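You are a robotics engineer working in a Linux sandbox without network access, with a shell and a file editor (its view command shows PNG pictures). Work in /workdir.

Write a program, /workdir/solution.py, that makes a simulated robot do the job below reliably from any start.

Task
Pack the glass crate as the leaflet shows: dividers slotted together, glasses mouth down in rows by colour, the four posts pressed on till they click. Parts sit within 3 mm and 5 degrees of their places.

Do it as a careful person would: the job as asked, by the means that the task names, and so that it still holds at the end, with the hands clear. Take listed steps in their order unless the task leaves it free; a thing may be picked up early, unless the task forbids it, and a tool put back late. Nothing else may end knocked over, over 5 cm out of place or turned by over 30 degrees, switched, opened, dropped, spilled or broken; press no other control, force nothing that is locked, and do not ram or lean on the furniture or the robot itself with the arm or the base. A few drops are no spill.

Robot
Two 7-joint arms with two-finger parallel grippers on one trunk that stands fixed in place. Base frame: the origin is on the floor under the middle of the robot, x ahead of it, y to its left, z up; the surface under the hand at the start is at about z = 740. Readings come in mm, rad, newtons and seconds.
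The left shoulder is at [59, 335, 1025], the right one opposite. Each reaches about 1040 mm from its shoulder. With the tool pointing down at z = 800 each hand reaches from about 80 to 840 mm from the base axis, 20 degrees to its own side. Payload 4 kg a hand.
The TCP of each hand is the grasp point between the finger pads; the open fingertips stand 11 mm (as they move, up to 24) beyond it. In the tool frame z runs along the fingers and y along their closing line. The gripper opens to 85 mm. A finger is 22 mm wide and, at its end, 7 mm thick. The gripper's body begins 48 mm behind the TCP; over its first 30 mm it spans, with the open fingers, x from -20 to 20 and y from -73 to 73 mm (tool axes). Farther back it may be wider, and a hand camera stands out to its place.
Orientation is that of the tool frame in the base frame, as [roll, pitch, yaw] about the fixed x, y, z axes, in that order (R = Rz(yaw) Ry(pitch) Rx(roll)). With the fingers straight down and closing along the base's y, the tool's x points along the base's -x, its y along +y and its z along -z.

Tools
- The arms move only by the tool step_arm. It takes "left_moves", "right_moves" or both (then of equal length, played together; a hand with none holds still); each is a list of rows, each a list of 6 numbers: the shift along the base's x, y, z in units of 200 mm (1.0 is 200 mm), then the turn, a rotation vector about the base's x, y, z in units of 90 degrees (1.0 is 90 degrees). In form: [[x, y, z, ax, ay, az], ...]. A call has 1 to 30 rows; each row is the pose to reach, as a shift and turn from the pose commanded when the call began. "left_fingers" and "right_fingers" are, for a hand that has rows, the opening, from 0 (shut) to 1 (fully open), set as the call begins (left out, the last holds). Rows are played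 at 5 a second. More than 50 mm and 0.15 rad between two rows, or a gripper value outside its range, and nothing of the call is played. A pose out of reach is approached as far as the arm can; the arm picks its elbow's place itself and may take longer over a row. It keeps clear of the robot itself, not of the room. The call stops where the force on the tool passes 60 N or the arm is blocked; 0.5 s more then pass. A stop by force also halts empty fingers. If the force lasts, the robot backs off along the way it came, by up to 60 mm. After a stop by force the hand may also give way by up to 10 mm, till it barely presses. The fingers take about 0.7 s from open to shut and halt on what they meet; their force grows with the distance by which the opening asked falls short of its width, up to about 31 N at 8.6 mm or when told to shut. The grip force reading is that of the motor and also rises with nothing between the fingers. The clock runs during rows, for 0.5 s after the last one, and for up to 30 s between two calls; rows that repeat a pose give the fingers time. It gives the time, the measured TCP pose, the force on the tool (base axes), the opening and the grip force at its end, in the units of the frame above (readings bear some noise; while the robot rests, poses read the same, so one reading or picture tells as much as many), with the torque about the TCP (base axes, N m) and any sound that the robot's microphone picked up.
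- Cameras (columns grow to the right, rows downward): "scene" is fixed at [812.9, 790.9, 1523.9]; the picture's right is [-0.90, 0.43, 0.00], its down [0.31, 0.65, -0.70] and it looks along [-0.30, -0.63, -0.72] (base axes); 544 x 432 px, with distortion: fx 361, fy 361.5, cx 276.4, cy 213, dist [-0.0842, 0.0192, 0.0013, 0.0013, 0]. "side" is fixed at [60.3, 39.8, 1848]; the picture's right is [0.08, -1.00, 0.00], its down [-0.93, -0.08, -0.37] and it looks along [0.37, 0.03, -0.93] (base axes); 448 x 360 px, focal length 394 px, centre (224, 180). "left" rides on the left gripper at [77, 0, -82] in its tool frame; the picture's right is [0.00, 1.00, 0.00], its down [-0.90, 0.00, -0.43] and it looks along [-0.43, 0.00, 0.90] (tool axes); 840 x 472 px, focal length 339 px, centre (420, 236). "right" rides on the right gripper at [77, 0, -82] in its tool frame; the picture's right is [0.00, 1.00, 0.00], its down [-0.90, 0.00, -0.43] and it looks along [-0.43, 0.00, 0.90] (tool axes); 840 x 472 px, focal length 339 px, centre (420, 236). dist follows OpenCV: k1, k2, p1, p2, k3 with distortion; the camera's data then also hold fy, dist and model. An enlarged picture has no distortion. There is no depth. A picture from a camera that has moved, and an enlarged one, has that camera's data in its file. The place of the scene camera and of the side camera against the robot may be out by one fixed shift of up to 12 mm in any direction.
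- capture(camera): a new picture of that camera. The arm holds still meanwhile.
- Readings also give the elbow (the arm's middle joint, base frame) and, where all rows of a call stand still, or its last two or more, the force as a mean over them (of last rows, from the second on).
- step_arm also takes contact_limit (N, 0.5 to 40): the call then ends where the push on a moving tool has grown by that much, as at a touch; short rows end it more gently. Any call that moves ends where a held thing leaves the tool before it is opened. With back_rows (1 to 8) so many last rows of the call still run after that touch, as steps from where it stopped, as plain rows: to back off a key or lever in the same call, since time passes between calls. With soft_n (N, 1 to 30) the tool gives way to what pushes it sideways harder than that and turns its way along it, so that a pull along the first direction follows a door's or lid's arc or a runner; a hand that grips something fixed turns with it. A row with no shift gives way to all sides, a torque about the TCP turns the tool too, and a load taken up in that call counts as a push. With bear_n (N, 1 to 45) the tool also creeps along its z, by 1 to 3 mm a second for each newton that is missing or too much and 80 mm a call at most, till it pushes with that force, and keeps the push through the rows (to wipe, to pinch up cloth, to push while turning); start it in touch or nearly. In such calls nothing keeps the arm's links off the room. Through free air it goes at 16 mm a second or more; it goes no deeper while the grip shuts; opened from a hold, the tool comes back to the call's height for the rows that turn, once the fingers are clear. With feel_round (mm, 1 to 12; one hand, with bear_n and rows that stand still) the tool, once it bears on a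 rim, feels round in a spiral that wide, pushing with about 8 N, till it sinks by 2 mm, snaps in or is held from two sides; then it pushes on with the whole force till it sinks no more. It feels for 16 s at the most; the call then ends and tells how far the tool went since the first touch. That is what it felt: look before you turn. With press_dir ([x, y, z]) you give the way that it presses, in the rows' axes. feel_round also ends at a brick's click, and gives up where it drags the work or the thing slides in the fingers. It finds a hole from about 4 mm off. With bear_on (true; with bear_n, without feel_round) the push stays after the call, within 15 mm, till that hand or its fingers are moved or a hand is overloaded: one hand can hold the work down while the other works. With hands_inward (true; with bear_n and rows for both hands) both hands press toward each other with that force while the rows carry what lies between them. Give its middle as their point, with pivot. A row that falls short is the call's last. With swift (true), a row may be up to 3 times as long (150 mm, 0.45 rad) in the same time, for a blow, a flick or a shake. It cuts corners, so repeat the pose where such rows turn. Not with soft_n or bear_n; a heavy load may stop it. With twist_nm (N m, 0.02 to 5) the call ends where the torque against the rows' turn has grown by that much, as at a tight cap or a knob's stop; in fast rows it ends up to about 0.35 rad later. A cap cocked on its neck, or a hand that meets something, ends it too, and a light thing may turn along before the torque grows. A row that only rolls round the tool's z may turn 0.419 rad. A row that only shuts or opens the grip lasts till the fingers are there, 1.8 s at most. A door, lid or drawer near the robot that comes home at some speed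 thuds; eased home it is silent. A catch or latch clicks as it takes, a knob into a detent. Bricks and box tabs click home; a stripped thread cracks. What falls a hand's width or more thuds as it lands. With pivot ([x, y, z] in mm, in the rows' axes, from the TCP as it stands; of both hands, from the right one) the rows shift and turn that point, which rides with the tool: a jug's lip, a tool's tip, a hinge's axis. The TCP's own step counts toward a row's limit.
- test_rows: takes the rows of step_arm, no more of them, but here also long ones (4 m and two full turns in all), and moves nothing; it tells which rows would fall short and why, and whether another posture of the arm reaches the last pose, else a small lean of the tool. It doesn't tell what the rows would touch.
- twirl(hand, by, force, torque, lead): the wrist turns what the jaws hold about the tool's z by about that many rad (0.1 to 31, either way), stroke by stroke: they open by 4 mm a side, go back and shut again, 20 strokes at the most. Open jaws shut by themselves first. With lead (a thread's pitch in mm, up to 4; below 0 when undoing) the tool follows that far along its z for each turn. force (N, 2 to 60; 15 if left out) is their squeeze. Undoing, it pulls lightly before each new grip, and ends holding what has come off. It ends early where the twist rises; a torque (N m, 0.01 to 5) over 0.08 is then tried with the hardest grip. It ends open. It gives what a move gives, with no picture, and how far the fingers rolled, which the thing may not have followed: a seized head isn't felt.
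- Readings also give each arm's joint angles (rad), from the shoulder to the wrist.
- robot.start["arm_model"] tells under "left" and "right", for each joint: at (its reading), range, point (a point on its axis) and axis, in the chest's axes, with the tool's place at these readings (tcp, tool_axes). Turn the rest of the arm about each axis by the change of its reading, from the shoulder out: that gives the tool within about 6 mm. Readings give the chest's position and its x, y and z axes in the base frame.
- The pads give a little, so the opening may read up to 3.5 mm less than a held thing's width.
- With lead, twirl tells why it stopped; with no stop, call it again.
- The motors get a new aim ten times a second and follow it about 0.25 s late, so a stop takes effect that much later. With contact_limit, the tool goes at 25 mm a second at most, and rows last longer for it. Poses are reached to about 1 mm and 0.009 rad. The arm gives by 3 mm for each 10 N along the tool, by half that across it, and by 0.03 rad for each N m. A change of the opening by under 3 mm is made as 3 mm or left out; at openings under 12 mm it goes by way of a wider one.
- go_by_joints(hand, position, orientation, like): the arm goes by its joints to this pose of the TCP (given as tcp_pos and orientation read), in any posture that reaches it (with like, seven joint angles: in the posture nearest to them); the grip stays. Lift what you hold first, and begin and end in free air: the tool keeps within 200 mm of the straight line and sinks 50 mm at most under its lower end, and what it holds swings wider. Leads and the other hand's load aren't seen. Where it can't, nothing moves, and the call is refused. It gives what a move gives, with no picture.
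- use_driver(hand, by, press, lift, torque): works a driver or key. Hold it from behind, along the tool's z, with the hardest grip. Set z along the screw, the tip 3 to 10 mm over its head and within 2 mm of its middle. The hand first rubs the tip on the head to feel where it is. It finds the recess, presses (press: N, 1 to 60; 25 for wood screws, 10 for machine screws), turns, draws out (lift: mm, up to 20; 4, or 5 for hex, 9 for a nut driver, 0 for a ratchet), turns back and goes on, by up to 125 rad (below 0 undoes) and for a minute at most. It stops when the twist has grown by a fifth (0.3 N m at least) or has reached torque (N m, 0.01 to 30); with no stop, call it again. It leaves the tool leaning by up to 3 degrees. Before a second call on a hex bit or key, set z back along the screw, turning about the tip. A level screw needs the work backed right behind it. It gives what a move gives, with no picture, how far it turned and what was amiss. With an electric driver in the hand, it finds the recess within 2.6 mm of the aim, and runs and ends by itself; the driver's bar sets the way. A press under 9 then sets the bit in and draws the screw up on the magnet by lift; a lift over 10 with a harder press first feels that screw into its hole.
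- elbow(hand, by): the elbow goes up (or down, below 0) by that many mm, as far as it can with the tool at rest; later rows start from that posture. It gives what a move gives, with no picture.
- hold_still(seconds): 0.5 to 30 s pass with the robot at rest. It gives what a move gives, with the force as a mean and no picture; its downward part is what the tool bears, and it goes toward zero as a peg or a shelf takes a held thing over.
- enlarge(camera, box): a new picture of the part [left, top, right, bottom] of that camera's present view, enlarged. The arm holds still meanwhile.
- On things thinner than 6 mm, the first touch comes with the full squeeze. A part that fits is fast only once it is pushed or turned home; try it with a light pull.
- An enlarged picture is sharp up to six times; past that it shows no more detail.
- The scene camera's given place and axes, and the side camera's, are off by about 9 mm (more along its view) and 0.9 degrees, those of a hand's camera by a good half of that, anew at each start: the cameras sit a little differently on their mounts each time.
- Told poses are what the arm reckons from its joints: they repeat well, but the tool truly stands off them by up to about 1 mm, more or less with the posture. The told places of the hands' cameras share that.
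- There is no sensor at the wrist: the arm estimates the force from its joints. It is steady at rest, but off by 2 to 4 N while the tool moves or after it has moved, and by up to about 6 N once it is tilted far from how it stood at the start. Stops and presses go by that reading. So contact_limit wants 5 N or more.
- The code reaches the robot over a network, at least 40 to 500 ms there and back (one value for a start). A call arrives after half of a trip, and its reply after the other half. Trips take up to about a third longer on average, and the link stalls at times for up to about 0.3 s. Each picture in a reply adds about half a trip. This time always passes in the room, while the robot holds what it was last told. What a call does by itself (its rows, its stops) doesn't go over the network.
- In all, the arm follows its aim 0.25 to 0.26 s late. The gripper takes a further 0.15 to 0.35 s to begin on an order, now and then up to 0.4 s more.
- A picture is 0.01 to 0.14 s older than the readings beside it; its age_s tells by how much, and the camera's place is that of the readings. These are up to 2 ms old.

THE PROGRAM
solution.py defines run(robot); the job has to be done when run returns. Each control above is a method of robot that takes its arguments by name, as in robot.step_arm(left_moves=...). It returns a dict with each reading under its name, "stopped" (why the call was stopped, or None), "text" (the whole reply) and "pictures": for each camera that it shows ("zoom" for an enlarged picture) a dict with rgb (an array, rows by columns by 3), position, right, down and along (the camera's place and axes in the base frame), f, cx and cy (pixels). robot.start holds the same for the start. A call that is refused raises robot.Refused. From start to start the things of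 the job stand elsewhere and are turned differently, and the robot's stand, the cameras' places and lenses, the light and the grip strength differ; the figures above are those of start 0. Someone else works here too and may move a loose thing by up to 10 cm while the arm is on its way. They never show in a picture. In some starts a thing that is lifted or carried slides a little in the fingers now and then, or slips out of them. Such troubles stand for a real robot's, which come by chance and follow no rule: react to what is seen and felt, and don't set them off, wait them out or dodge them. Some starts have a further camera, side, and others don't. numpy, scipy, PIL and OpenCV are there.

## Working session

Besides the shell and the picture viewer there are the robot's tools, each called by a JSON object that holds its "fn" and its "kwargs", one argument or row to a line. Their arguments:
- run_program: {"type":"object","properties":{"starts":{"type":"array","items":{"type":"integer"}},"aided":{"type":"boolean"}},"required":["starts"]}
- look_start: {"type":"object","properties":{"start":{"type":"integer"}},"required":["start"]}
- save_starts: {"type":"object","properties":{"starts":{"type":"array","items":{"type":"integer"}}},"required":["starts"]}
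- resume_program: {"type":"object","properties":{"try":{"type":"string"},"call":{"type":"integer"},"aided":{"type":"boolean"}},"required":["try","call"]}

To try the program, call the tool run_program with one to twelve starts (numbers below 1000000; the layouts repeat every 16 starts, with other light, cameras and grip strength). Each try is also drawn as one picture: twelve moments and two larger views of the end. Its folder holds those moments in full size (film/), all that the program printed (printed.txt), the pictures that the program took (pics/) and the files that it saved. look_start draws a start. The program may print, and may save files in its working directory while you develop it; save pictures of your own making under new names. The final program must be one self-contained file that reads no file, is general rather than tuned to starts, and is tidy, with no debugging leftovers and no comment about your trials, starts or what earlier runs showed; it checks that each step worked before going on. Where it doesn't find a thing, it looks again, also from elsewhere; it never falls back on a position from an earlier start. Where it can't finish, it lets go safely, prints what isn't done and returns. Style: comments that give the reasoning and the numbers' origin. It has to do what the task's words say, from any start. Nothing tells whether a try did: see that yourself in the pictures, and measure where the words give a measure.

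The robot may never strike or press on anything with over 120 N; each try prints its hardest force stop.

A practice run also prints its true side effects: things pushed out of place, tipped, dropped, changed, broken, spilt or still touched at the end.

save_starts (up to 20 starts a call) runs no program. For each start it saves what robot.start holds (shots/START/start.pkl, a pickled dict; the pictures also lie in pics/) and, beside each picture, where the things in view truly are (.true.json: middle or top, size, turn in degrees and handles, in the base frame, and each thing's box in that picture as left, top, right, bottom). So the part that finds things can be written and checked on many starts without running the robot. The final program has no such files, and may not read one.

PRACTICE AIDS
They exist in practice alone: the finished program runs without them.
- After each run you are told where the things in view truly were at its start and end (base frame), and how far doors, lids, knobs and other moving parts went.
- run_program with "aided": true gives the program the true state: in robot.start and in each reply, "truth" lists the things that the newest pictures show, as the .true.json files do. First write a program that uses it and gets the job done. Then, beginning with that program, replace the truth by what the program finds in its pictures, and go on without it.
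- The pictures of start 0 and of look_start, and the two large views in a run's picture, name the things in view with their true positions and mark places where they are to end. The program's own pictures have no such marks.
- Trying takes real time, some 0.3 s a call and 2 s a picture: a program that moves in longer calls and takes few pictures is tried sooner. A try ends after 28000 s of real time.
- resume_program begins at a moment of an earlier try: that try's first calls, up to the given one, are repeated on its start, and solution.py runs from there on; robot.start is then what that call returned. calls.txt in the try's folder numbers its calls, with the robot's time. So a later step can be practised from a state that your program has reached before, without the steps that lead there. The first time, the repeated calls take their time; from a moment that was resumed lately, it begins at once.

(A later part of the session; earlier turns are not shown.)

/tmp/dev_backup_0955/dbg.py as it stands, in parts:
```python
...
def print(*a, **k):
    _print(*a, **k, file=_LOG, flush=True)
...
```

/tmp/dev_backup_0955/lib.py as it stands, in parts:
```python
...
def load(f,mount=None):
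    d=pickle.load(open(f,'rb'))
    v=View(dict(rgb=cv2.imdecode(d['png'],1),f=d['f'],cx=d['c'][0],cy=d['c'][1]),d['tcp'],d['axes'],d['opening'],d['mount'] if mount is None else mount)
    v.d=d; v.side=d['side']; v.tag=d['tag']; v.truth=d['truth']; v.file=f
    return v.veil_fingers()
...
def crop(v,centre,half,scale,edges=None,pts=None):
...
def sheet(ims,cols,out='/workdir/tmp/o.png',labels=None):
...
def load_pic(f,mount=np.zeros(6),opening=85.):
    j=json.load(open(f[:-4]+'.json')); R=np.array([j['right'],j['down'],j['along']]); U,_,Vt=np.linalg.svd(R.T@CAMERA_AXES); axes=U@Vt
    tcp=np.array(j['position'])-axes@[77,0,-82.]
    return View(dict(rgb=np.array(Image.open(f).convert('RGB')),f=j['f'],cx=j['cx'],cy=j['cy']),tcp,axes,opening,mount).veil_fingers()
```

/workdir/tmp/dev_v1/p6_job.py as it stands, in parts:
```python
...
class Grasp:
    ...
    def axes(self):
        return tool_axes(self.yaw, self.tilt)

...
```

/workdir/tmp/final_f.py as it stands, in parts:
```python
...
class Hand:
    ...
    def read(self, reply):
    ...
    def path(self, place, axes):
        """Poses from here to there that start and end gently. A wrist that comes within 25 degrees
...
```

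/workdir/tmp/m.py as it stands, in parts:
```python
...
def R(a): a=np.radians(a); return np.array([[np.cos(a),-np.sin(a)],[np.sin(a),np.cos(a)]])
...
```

```bash
cd /workdir && awk '$2>675 && $2<745' runs/034_start247/calls.txt | tr '\n' ';'; echo; python3 - <<'E'
import glob,json,numpy as np
for f in sorted(glob.glob('runs/034_start247/pics/*_right.json'))[36:50]:
    j=json.load(open(f)); print(f[-16:],np.round(j['position']),np.round(j['along'],2),{k:j[k] for k in j if 'time' in k})
E
ls runs/034_start247/pics | wc -l
```

```text
330 675.3 s step_arm;331 676.9 s step_arm;332 678.8 s step_arm;333 682.8 s step_arm;334 684.5 s step_arm;335 684.8 s capture;336 686.9 s step_arm;337 689.1 s step_arm;338 690.7 s step_arm;339 695.6 s step_arm;340 697.7 s step_arm;341 699.5 s step_arm;342 701.2 s step_arm;343 701.5 s capture;344 704.5 s step_arm;345 706.2 s step_arm;346 707.6 s elbow;347 709.3 s step_arm;348 709.6 s capture;349 711.2 s elbow;350 712.8 s step_arm;351 714.3 s step_arm;352 717.3 s step_arm;353 719.7 s step_arm;354 721.4 s step_arm;355 723.2 s step_arm;356 726.0 s step_arm;357 727.2 s step_arm;358 727.6 s capture;359 730.9 s step_arm;360 732.4 s step_arm;361 732.7 s capture;362 736.7 s step_arm;363 739.3 s step_arm;364 739.7 s capture;365 742.6 s step_arm;366 743.0 s capture;
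s/396_right.json [ 514. -203.  954.] [-0.13 -0.23 -0.96] {}
s/407_right.json [ 593. -236. 1010.] [-0.43 -0.08 -0.9 ] {}
s/410_right.json [ 541. -351. 1010.] [-0.23  0.37 -0.9 ] {}
s/413_right.json [ 502. -148. 1011.] [-0.07 -0.42 -0.9 ] {}
s/415_right.json [ 519.  -21. 1100.] [-0.09 -0.34 -0.94] {}
s/419_right.json [ 439. -300. 1100.] [-0.19 -0.19 -0.96] {}
s/423_right.json [ 559. -280. 1100.] [-0.43  0.   -0.9 ] {}
s/425_right.json [ 739. -250. 1121.] [-0.1  0.  -1. ] {}
s/428_right.json [ 640. -419. 1100.] [-0.07  0.25 -0.96] {}
s/430_right.json [ 519. -420. 1100.] [-0.09  0.34 -0.94] {}
s/433_right.json [ 700.  150. 1010.] [-0.08 -0.06 -1.  ] {}
s/435_right.json [ 704.   24. 1011.] [-0.26  0.01 -0.97] {}
s/437_right.json [ 579.  190. 1010.] [-0.06 -0.27 -0.96] {}
s/452_right.json [ 572. -189. 1011.] [-0.34 -0.26 -0.9 ] {}
304
```

View /workdir/runs/034_start247/film/08_711s.png

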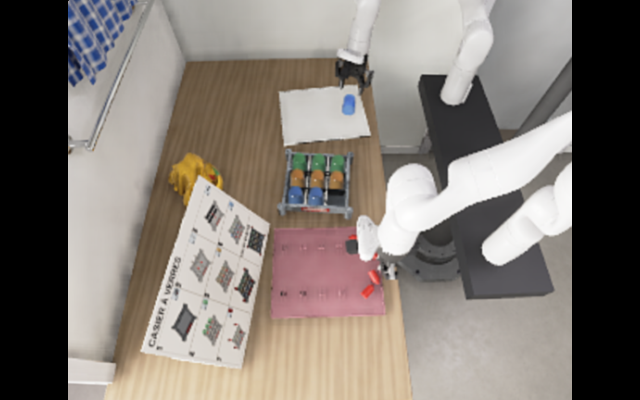

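```bash
cd /workdir && cat > tmp/a.py <<'E'
exec(open('/workdir/dev/lib.py').read())
fs=[f for f in sorted(glob.glob('runs/034_start247/pics/*_right.png')) if 380<int(os.path.basename(f)[:3])<420]
ims=[];L=[]
for f in fs:
    v=load_pic(f); print(f[-13:],v.tcp.round(),v.axes[:,2].round(2))
    ims.append(cv2.resize(v.rgb,(420,236),interpolation=cv2.INTER_AREA)); L.append(f[-13:-4])
sheet(ims,3,labels=L)
E
python3 tmp/a.py; ls runs/034_start247/pics | grep json | sed -n '1,400p' | tr '\n' ' ' | cut -c900-1500; grep -c capture runs/034_start247/calls.txt
```

```text
383_right.png [612. 143. 880.] [ 0.26  0.22 -0.94]
391_right.png [611. 143. 899.] [ 0.26  0.22 -0.94]
396_right.png [ 483. -256.  860.] [ 0.09  0.15 -0.98]
407_right.png [ 517. -250.  929.] [-0.  0. -1.]
410_right.png [ 502. -285.  928.] [-0.01  0.   -1.  ]
413_right.png [ 489. -223.  929.] [-0.  0. -1.]
415_right.png [ 501.  -88. 1012.] [ 0.02  0.09 -1.  ]
419_right.png [ 396. -343. 1006.] [ 0.12  0.12 -0.98]
350_right.json 360_right.json 370_right.json 374_right.json 383_right.json 391_right.json 396_right.json 407_right.json 410_right.json 413_right.json 415_right.json 419_right.json 423_right.json 425_right.json 428_right.json 430_right.json 433_right.json 435_right.json 437_right.json 442_left.json 445_left.json 447_left.json 449_left.json 452_right.json 455_right.json 458_right.json 460_right.json 464_right.json 468_right.json 470_right.json 473_right.json 475_right.json 478_right.json 480_right.json 482_right.json 487_left.json 490_left.json 492_left.json 494_left.json 497_right.json 500_right
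148
```

View /workdir/tmp/o.png

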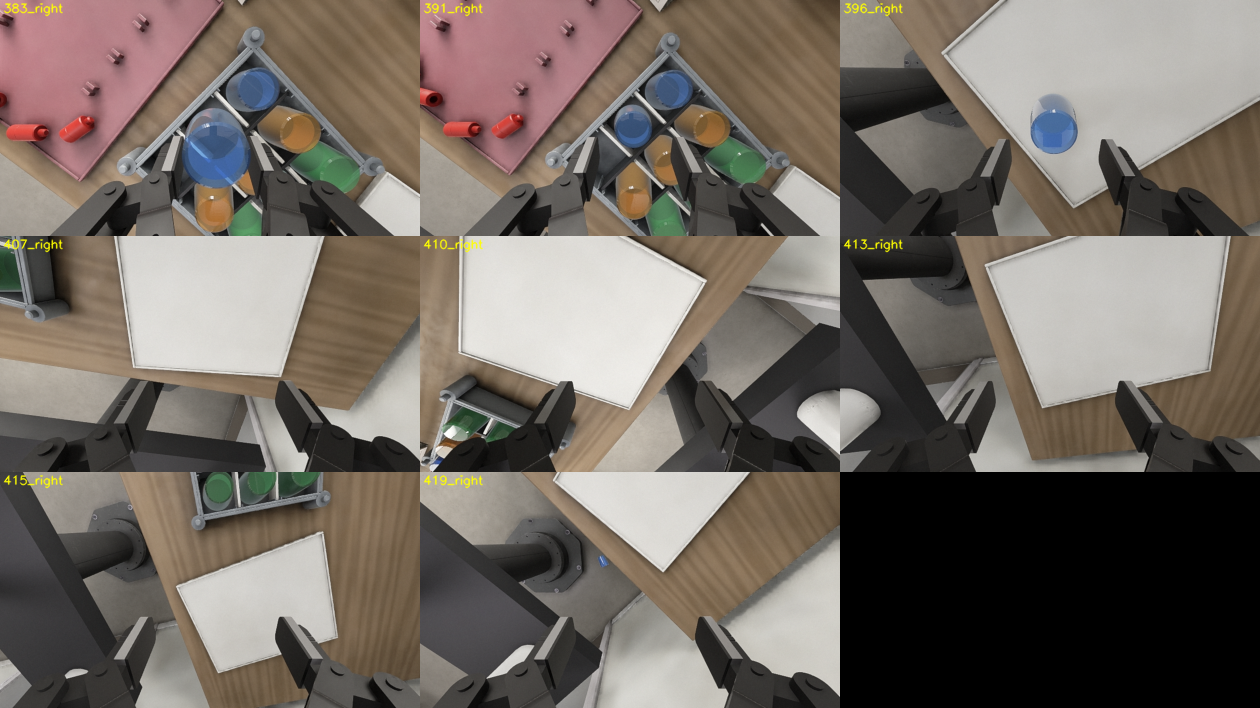

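```bash
cd /workdir && grep capture runs/034_start247/calls.txt | awk '{printf "%s:%s ", $1,$2}' | cut -c1-1700; echo; ls runs/034_start247/pics | grep json | cut -c1-3 | tr '\n' ' '; echo; cat dev/slips.py | head -30; grep -h "slipped" runs/0{24,25,26,28,29,34}_*/printed.txt | sort | uniq -c
```

```text
1:0.2 4:9.9 5:11.2 8:21.5 11:30.2 14:36.6 17:41.1 22:52.2 26:63.3 29:70.0 32:74.6 34:77.8 36:81.5 38:85.7 41:94.7 51:115.3 61:135.7 65:145.5 74:164.8 85:186.9 89:196.7 97:212.2 99:216.5 102:223.4 105:231.2 107:234.4 109:238.1 111:242.3 114:252.2 123:269.3 133:290.2 136:296.6 144:312.2 154:332.7 158:341.7 162:347.3 165:351.8 167:355.0 170:360.5 172:363.3 176:374.6 185:391.8 193:408.3 197:416.2 207:434.9 216:452.4 219:457.3 227:472.5 236:490.3 239:495.5 248:512.8 257:530.6 260:535.6 269:553.2 278:571.0 282:577.7 292:598.2 300:614.3 304:623.8 313:641.8 323:661.2 327:668.3 335:684.8 343:701.5 348:709.6 358:727.6 361:732.7 364:739.7 366:743.0 370:748.5 373:753.0 375:756.2 378:761.5 380:764.3 383:772.9 385:776.4 387:780.8 392:791.0 394:794.2 396:797.9 398:802.1 401:813.1 404:818.2 407:825.1 409:828.4 413:833.8 416:838.3 418:841.5 421:846.9 423:849.8 426:859.8 428:863.5 430:868.5 435:880.0 437:883.4 439:887.1 441:891.3 444:901.8 447:906.9 450:914.6 452:917.9 456:923.2 459:927.7 461:931.0 464:936.3 466:939.2 469:947.5 471:951.2 473:956.2 478:967.6 480:971.0 482:974.7 484:978.9 488:991.2 491:996.4 496:1005.8 498:1009.2 502:1014.7 505:1019.1 507:1022.4 510:1027.8 512:1030.6 515:1039.9 517:1043.6 519:1048.4 524:1059.4 526:1062.6 528:1066.3 530:1070.5 533:1081.1 536:1086.2 539:1093.1 541:1096.4 545:1102.4 548:1107.7 550:1110.9 553:1116.2 555:1119.0 558:1126.7 560:1130.3 562:1135.4 567:1147.0 569:1150.5 571:1154.1 573:1158.3 577:1170.7 580:1175.8 585:1185.4 

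000 000 000 000 001 005 006 010 014 018 021 028 034 038 042 045 047 050 054 067 080 085 096 109 114 123 126 129 133 135 137 140 143 153 165 168 177 188 193 197 200 203 206 208 213 222 231 235 246 256 259 268 278 281 290 300 303 313 322 327 337 346 350 360 370 374 383 391 396 407 410 413 415 419 423 425 428 430 433 435 437 442 445 447 449 452 455 458 460 464 468 470 473 475 478 480 482 487 490 492 494 497 500 503 505 509 512 515 518 520 523 525 527 532 534 536 538 543 546 551 553 557 560 562 565 567 571 573 575 580 582 584 586 589 592 595 598 602 605 607 610 612 615 617 619 624 626 629 631 635 638 643 
# for each slip: the pose before and after, and the truth of that kind of part in the next picture
import sys,glob,pickle,re,numpy as np
for r in sys.argv[1:]:
    L=open(r+'/log.txt').read().splitlines()
    D=None
    for i,l in enumerate(L):
        m=re.search(r'\[(left|right) (\d+)\].*held thing left',l)
        if not m: continue
        D=D or [(f,pickle.load(open(f,'rb'))) for f in sorted(glob.glob(r+'/w*.pkl'))]
        t=float(m.group(2)); ch=[x for x in L[:i] if x.startswith('chose')][-1]
        print(r,l.strip()[:60],'|',ch[:60])
        J=[x for x in open(r+'/joints.txt') if abs(float(x.split()[0])-t+1)<3.5 and x.split()[1]==m.group(1)]
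        print('    ',[(x.split()[0],x.split(']')[0].split()[-1],x.split()[-1]) for x in J])
        name=' '.join(ch.split()[1:3]).replace('red post','post')
        before=[d for f,d in D if d['time']<t-0.6][-1]; after=[(f,d) for f,d in D if d['time']>=t-0.6][:4]
        B=[(t['centre'],t['yaw'],t['tilt']) for t in before['truth'] if name in t['name']]
        print('     before',B)
        for f,d in after[:2]: print('     ',f[-16:],[(t['centre'],t['yaw'],t['tilt']) for t in d['truth'] if name in t['name'] and (t['centre'],t['yaw'],t['tilt']) not in B])
      4 Setback: the black divider slipped out of the fingers.
      5 Setback: the blue glass slipped out of the fingers.
      2 Setback: the green glass slipped out of the fingers.
      5 Setback: the orange glass slipped out of the fingers.
     11 Setback: the red post slipped out of the fingers.
      5 Setback: the white divider slipped out of the fingers.
```

```bash
cd /workdir && cat tmp/m.py | head -40; cat tmp/ends.py
```

```text
import numpy as np, itertools
D={
224:[(470,57,2),[(438,56),(470,90),(503,58),(471,25)],[(533,123),(468,121),(404,120),(534,59),(406,55),(470,57),(535,-5),(472,-8),(407,-9)],[(367,-52),(361,160)]],
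225:[(413,-105,-91),[(414,-73),(446,-106),(413,-138),(382,-105)],[(477,-171),(477,-106),(478,-43),(412,-170),(413,-105),(414,-42),(348,-168),(348,-104),(350,-41)],[(306,-210),(309,2)]],
226:[(537,66,-8),[(570,61),(543,97),(506,70),(534,34)],[(609,120),(546,129),(484,137),(600,57),(538,66),(474,74),(465,11),(528,1),(592,-7)],[(447,185),(628,-54)]],
227:[(517,10,-90),[(517,-23),(549,10),(517,41),(485,9)],[(580,11),(580,74),(582,-54),(517,-55),(515,74),(517,10),(452,-56),(453,10),(453,73)],[(622,117),(410,115)]],
228:[(501,82,4),[(533,84),(499,113),(469,80),(502,49)],[(433,141),(496,145),(561,150),(436,77),(501,82),(565,86),(505,17),(441,14),(569,22)],[(614,-17),(402,-31)]],
229:[(417,114,-85),[(414,146),(449,117),(421,82),(385,112)],[(486,57),(481,120),(474,185),(424,50),(411,178),(417,114),(359,44),(353,108),(347,172)],[(512,230),(301,210)]],
230:[(437,-58,-94),[(438,-26),(469,-61),(435,-91),(404,-56)],[(496,-127),(499,-63),(505,1),(431,-122),(440,6),(436,-59),(368,-116),(373,-55),(375,10)],[(535,-171),(338,55)]],
231:[(613,84,175),[(580,87),(609,52),(645,82),(615,117)],[(544,26),(606,20),(670,16),(550,90),(612,85),(678,79),(554,154),(619,149),(683,143)],[(709,-30),(498,-12)]],
232:[(596,-23,-89),[(595,-54),(628,-21),(596,10),(564,-22)],[(660,-22),(659,42),(661,-86),(597,-87),(595,-24),(595,42),(532,40),(531,-24),(532,-87)],[(703,-128),(701,84)]],
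233:[(522,25,-92),[(521,-8),(554,23),(524,57),(490,25)],[(585,-42),(586,23),(589,87),(520,-40),(525,88),(522,25),(458,27),(459,91),(456,-37)],[(413,-78),(632,127)]],
234:[(419,109,-84),[(422,77),(451,112),(416,141),(387,106)],[(489,52),(482,116),(477,179),(425,45),(413,173),(419,110),(362,39),(355,103),(349,166)],[(535,14),(324,-6)]],
238:[(489,-27,-86),[(487,5),(521,-26),(491,-60),(457,-30)],[(557,-87),(554,-22),(549,41),(493,-90),(484,37),(489,-28),(429,-95),(425,-31),(421,32)],[(390,-140),(376,72)]]}
def R(a): a=np.radians(a); return np.array([[np.cos(a),-np.sin(a)],[np.sin(a),np.cos(a)]])
for s,(c,dv,gl,po) in D.items():
    best=None
    for dx,dy,da in itertools.product(np.linspace(-.5,.5,11),repeat=3):
        o=np.array([c[0]+dx,c[1]+dy]); q=(np.array(po)-o)@R(c[2]+da)
        e=((np.abs(q)-106)**2).sum()+.3*(dx*dx+dy*dy)
        if best is None or e<best[0]: best=(e,o,R(c[2]+da))
    _,o,r=best
    g=(np.array(gl)-o)@r; d=(np.array(dv)-o)@r; p=(np.array(po)-o)@r
    rows=list(np.round(g[:,1]/64).astype(int)); cells={tuple(np.round(x/64)) for x in g}
    print(s,'glass max %.1f'%np.linalg.norm(g-np.round(g/64)*64,axis=1).max(),'divider %.1f'%np.linalg.norm(d-np.round(d/32)*32,axis=1).max(),'post %.1f'%np.linalg.norm(np.abs(p)-106,axis=1).max(),'rows ok',rows==[1,1,1,0,0,0,-1,-1,-1],len(cells),'white across',abs(d[0,0])>30 and abs(d[2,0])>30)
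exec(open('/workdir/dev/lib.py').read())
ims=[];L=[]
for r in sorted(glob.glob('/workdir/runs/%s_start*'%sys.argv[1])):
    im=np.array(Image.open(sorted(glob.glob(r+'/film/*.png'))[-1]).convert('RGB')); a=im.astype(float)
    g=(a[...,2]>a[...,0]+35)&(a[...,2]>a[...,1]+15); gr=(a[...,1]>a[...,0]+25)&(a[...,1]>a[...,2]+20)
    s=cv2.blur(g.astype(np.float32),(61,61))*cv2.blur(gr.astype(np.float32),(61,61)); s=cv2.GaussianBlur(s,(0,0),8)
    y,x=np.unravel_index(s.argmax(),s.shape)
    ims.append(cv2.resize(cv2.getRectSubPix(im,(130,104),(float(x),float(y))),None,fx=2.5,fy=2.5,interpolation=cv2.INTER_CUBIC)); L.append(r[-3:])
sheet(ims,4,labels=L)
```

```bash
cd /workdir && python3 - <<'E'
s=open('tmp/m.py').read()
new='''D={
240:[(470,57,2),[(438,56),(469,89),(503,58),(471,24)],[(532,123),(468,120),(404,119),(534,58),(406,55),(469,57),(536,-5),(472,-7),(409,-9)],[(367,-52),(361,160)]],
241:[(413,-106,-91),[(414,-74),(446,-107),(413,-138),(380,-104)],[(476,-172),(477,-108),(479,-43),(412,-170),(413,-106),(414,-42),(348,-168),(349,-104),(350,-40)],[(305,-210),(309,2)]],
242:[(538,65,-8),[(570,60),(534,33),(506,69),(543,97)],[(482,138),(610,121),(546,130),(600,56),(537,66),(474,74),(592,-8),(465,10),(529,4)],[(447,185),(628,-54)]],
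243:[(517,11,-89),[(518,-21),(550,12),(516,43),(485,10)],[(581,13),(579,78),(583,-51),(519,-53),(515,75),(516,10),(454,-54),(453,10),(451,74)],[(621,120),(409,114)]],
244:[(501,82,4),[(534,83),(500,114),(469,80),(504,49)],[(433,141),(498,146),(561,150),(437,77),(501,82),(564,86),(441,13),(506,17),(569,22)],[(614,-17),(402,-31)]],
245:[(417,114,-84),[(414,146),(449,116),(421,81),(385,110)],[(488,56),(480,119),(475,184),(423,50),(410,178),(417,114),(359,44),(353,107),(347,171)],[(512,230),(301,209)]],
246:[(435,-60,-93),[(437,-29),(468,-62),(433,-93),(404,-59)],[(496,-128),(498,-64),(504,0),(432,-125),(439,2),(436,-61),(368,-121),(370,-58),(375,8)],[(535,-172),(335,51)]],
248:[(596,-23,-89),[(595,9),(628,-22),(596,-55),(563,-23)],[(659,-23),(660,41),(661,-87),(596,-23),(595,41),(597,-87),(531,40),(531,-24),(533,-88)],[(703,-128),(489,82)]],
249:[(521,26,-93),[(520,-7),(553,24),(523,57),(490,27)],[(582,-41),(585,23),(588,87),(518,-38),(524,89),(521,26),(457,29),(460,92),(454,-36)],[(410,-76),(632,127)]],
250:[(419,109,-84),[(416,141),(451,112),(422,77),(387,105)],[(489,52),(483,115),(477,180),(425,46),(412,172),(419,110),(362,39),(355,103),(349,167)],[(535,14),(324,-6)]],
251:[(494,113,-94),[(493,81),(527,111),(496,146),(462,115)],[(554,44),(560,109),(564,172),(490,50),(495,113),(499,177),(426,55),(431,118),(436,182)],[(593,0),(381,15)]]}
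'''
s=s[:s.index('D={')]+new+s[s.index('def R('):]
open('tmp/m.py','w').write(s)
E
python3 tmp/m.py; python3 tmp/ends.py 034
```

```text
240 glass max 1.2 divider 1.0 post 0.1 rows ok True 9 white across True
241 glass max 0.8 divider 1.7 post 0.1 rows ok True 9 white across True
242 glass max 2.0 divider 1.2 post 0.2 rows ok True 9 white across True
243 glass max 1.8 divider 0.7 post 0.4 rows ok True 9 white across True
244 glass max 1.3 divider 1.4 post 0.3 rows ok True 9 white across True
245 glass max 1.5 divider 1.4 post 0.1 rows ok True 9 white across True
246 glass max 1.6 divider 1.1 post 0.2 rows ok True 9 white across True
248 glass max 1.1 divider 1.0 post 0.1 rows ok True 9 white across True
249 glass max 0.6 divider 1.0 post 0.6 rows ok True 9 white across True
250 glass max 1.6 divider 1.4 post 0.3 rows ok True 9 white across True
251 glass max 1.9 divider 1.0 post 0.4 rows ok True 9 white across True
```

View /workdir/tmp/o.png

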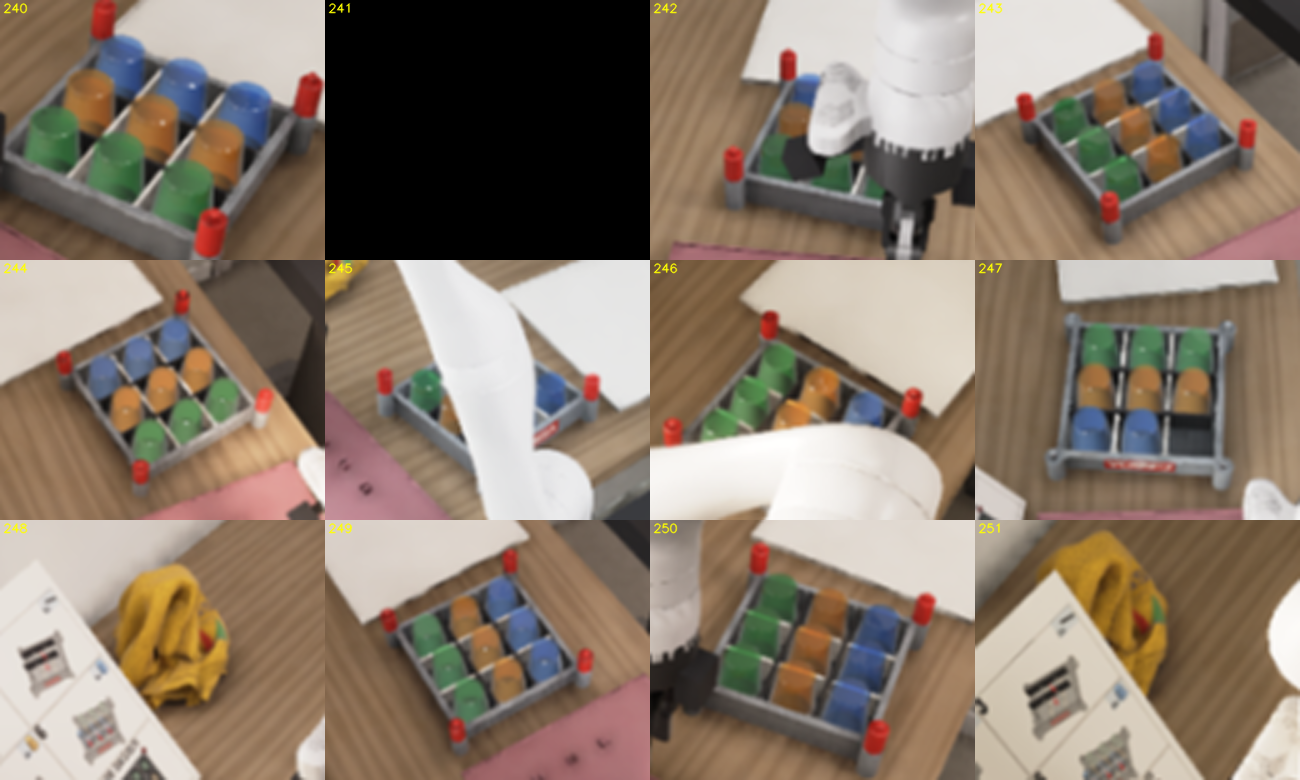

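```bash
cd /workdir && cat > tmp/a.py <<'E'
exec(open('/workdir/dev/lib.py').read())
C={241:(413,-106),242:(538,65),245:(417,114),246:(435,-60),248:(596,-23),251:(494,113)}
ims=[]
for s,c in C.items():
    v=load_pic(sorted(glob.glob(f'runs/034_start{s}/pics/*_right.png'))[-1])
    ims.append(crop(v,(*c,790),(230,205),0.92))
sheet(ims,3,labels=list(C))
E
python3 tmp/a.py
```

```text
(no output)
```

View /workdir/tmp/o.png

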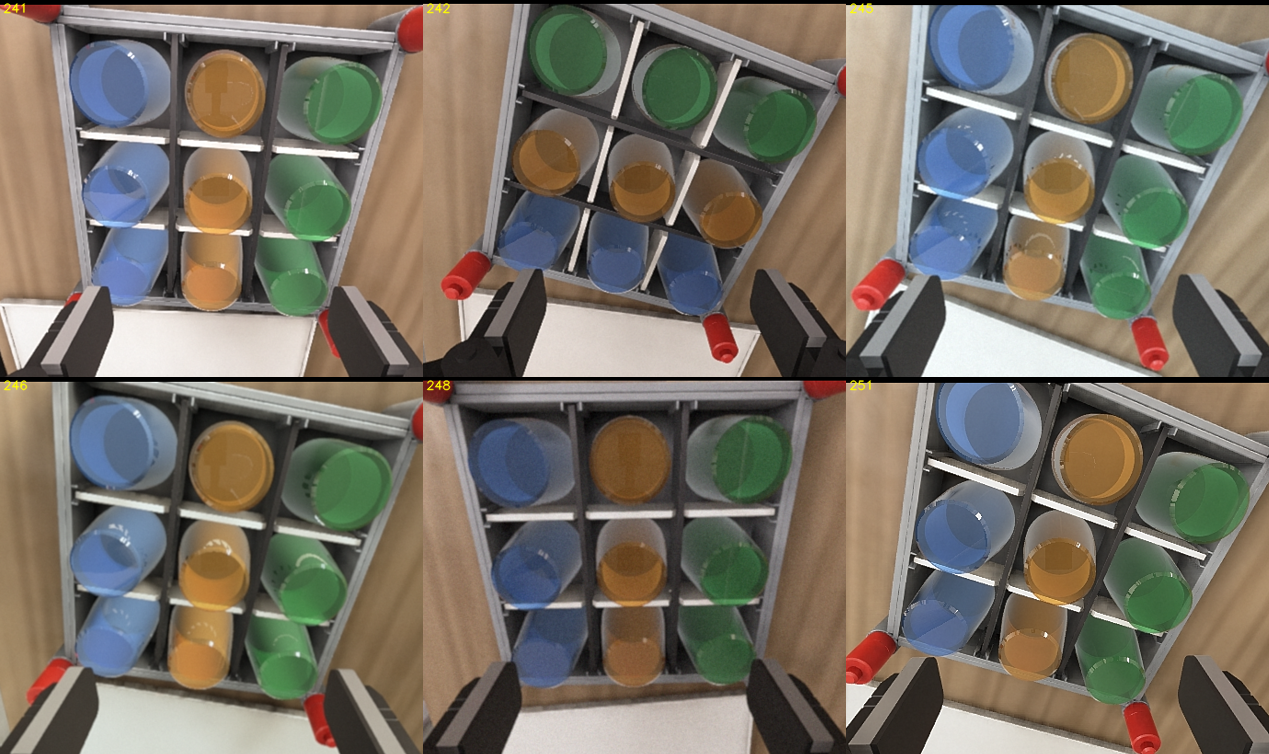

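```bash
cd /workdir && cmp solution.py tmp/final_f.py && echo unchanged
```

```text
unchanged
```

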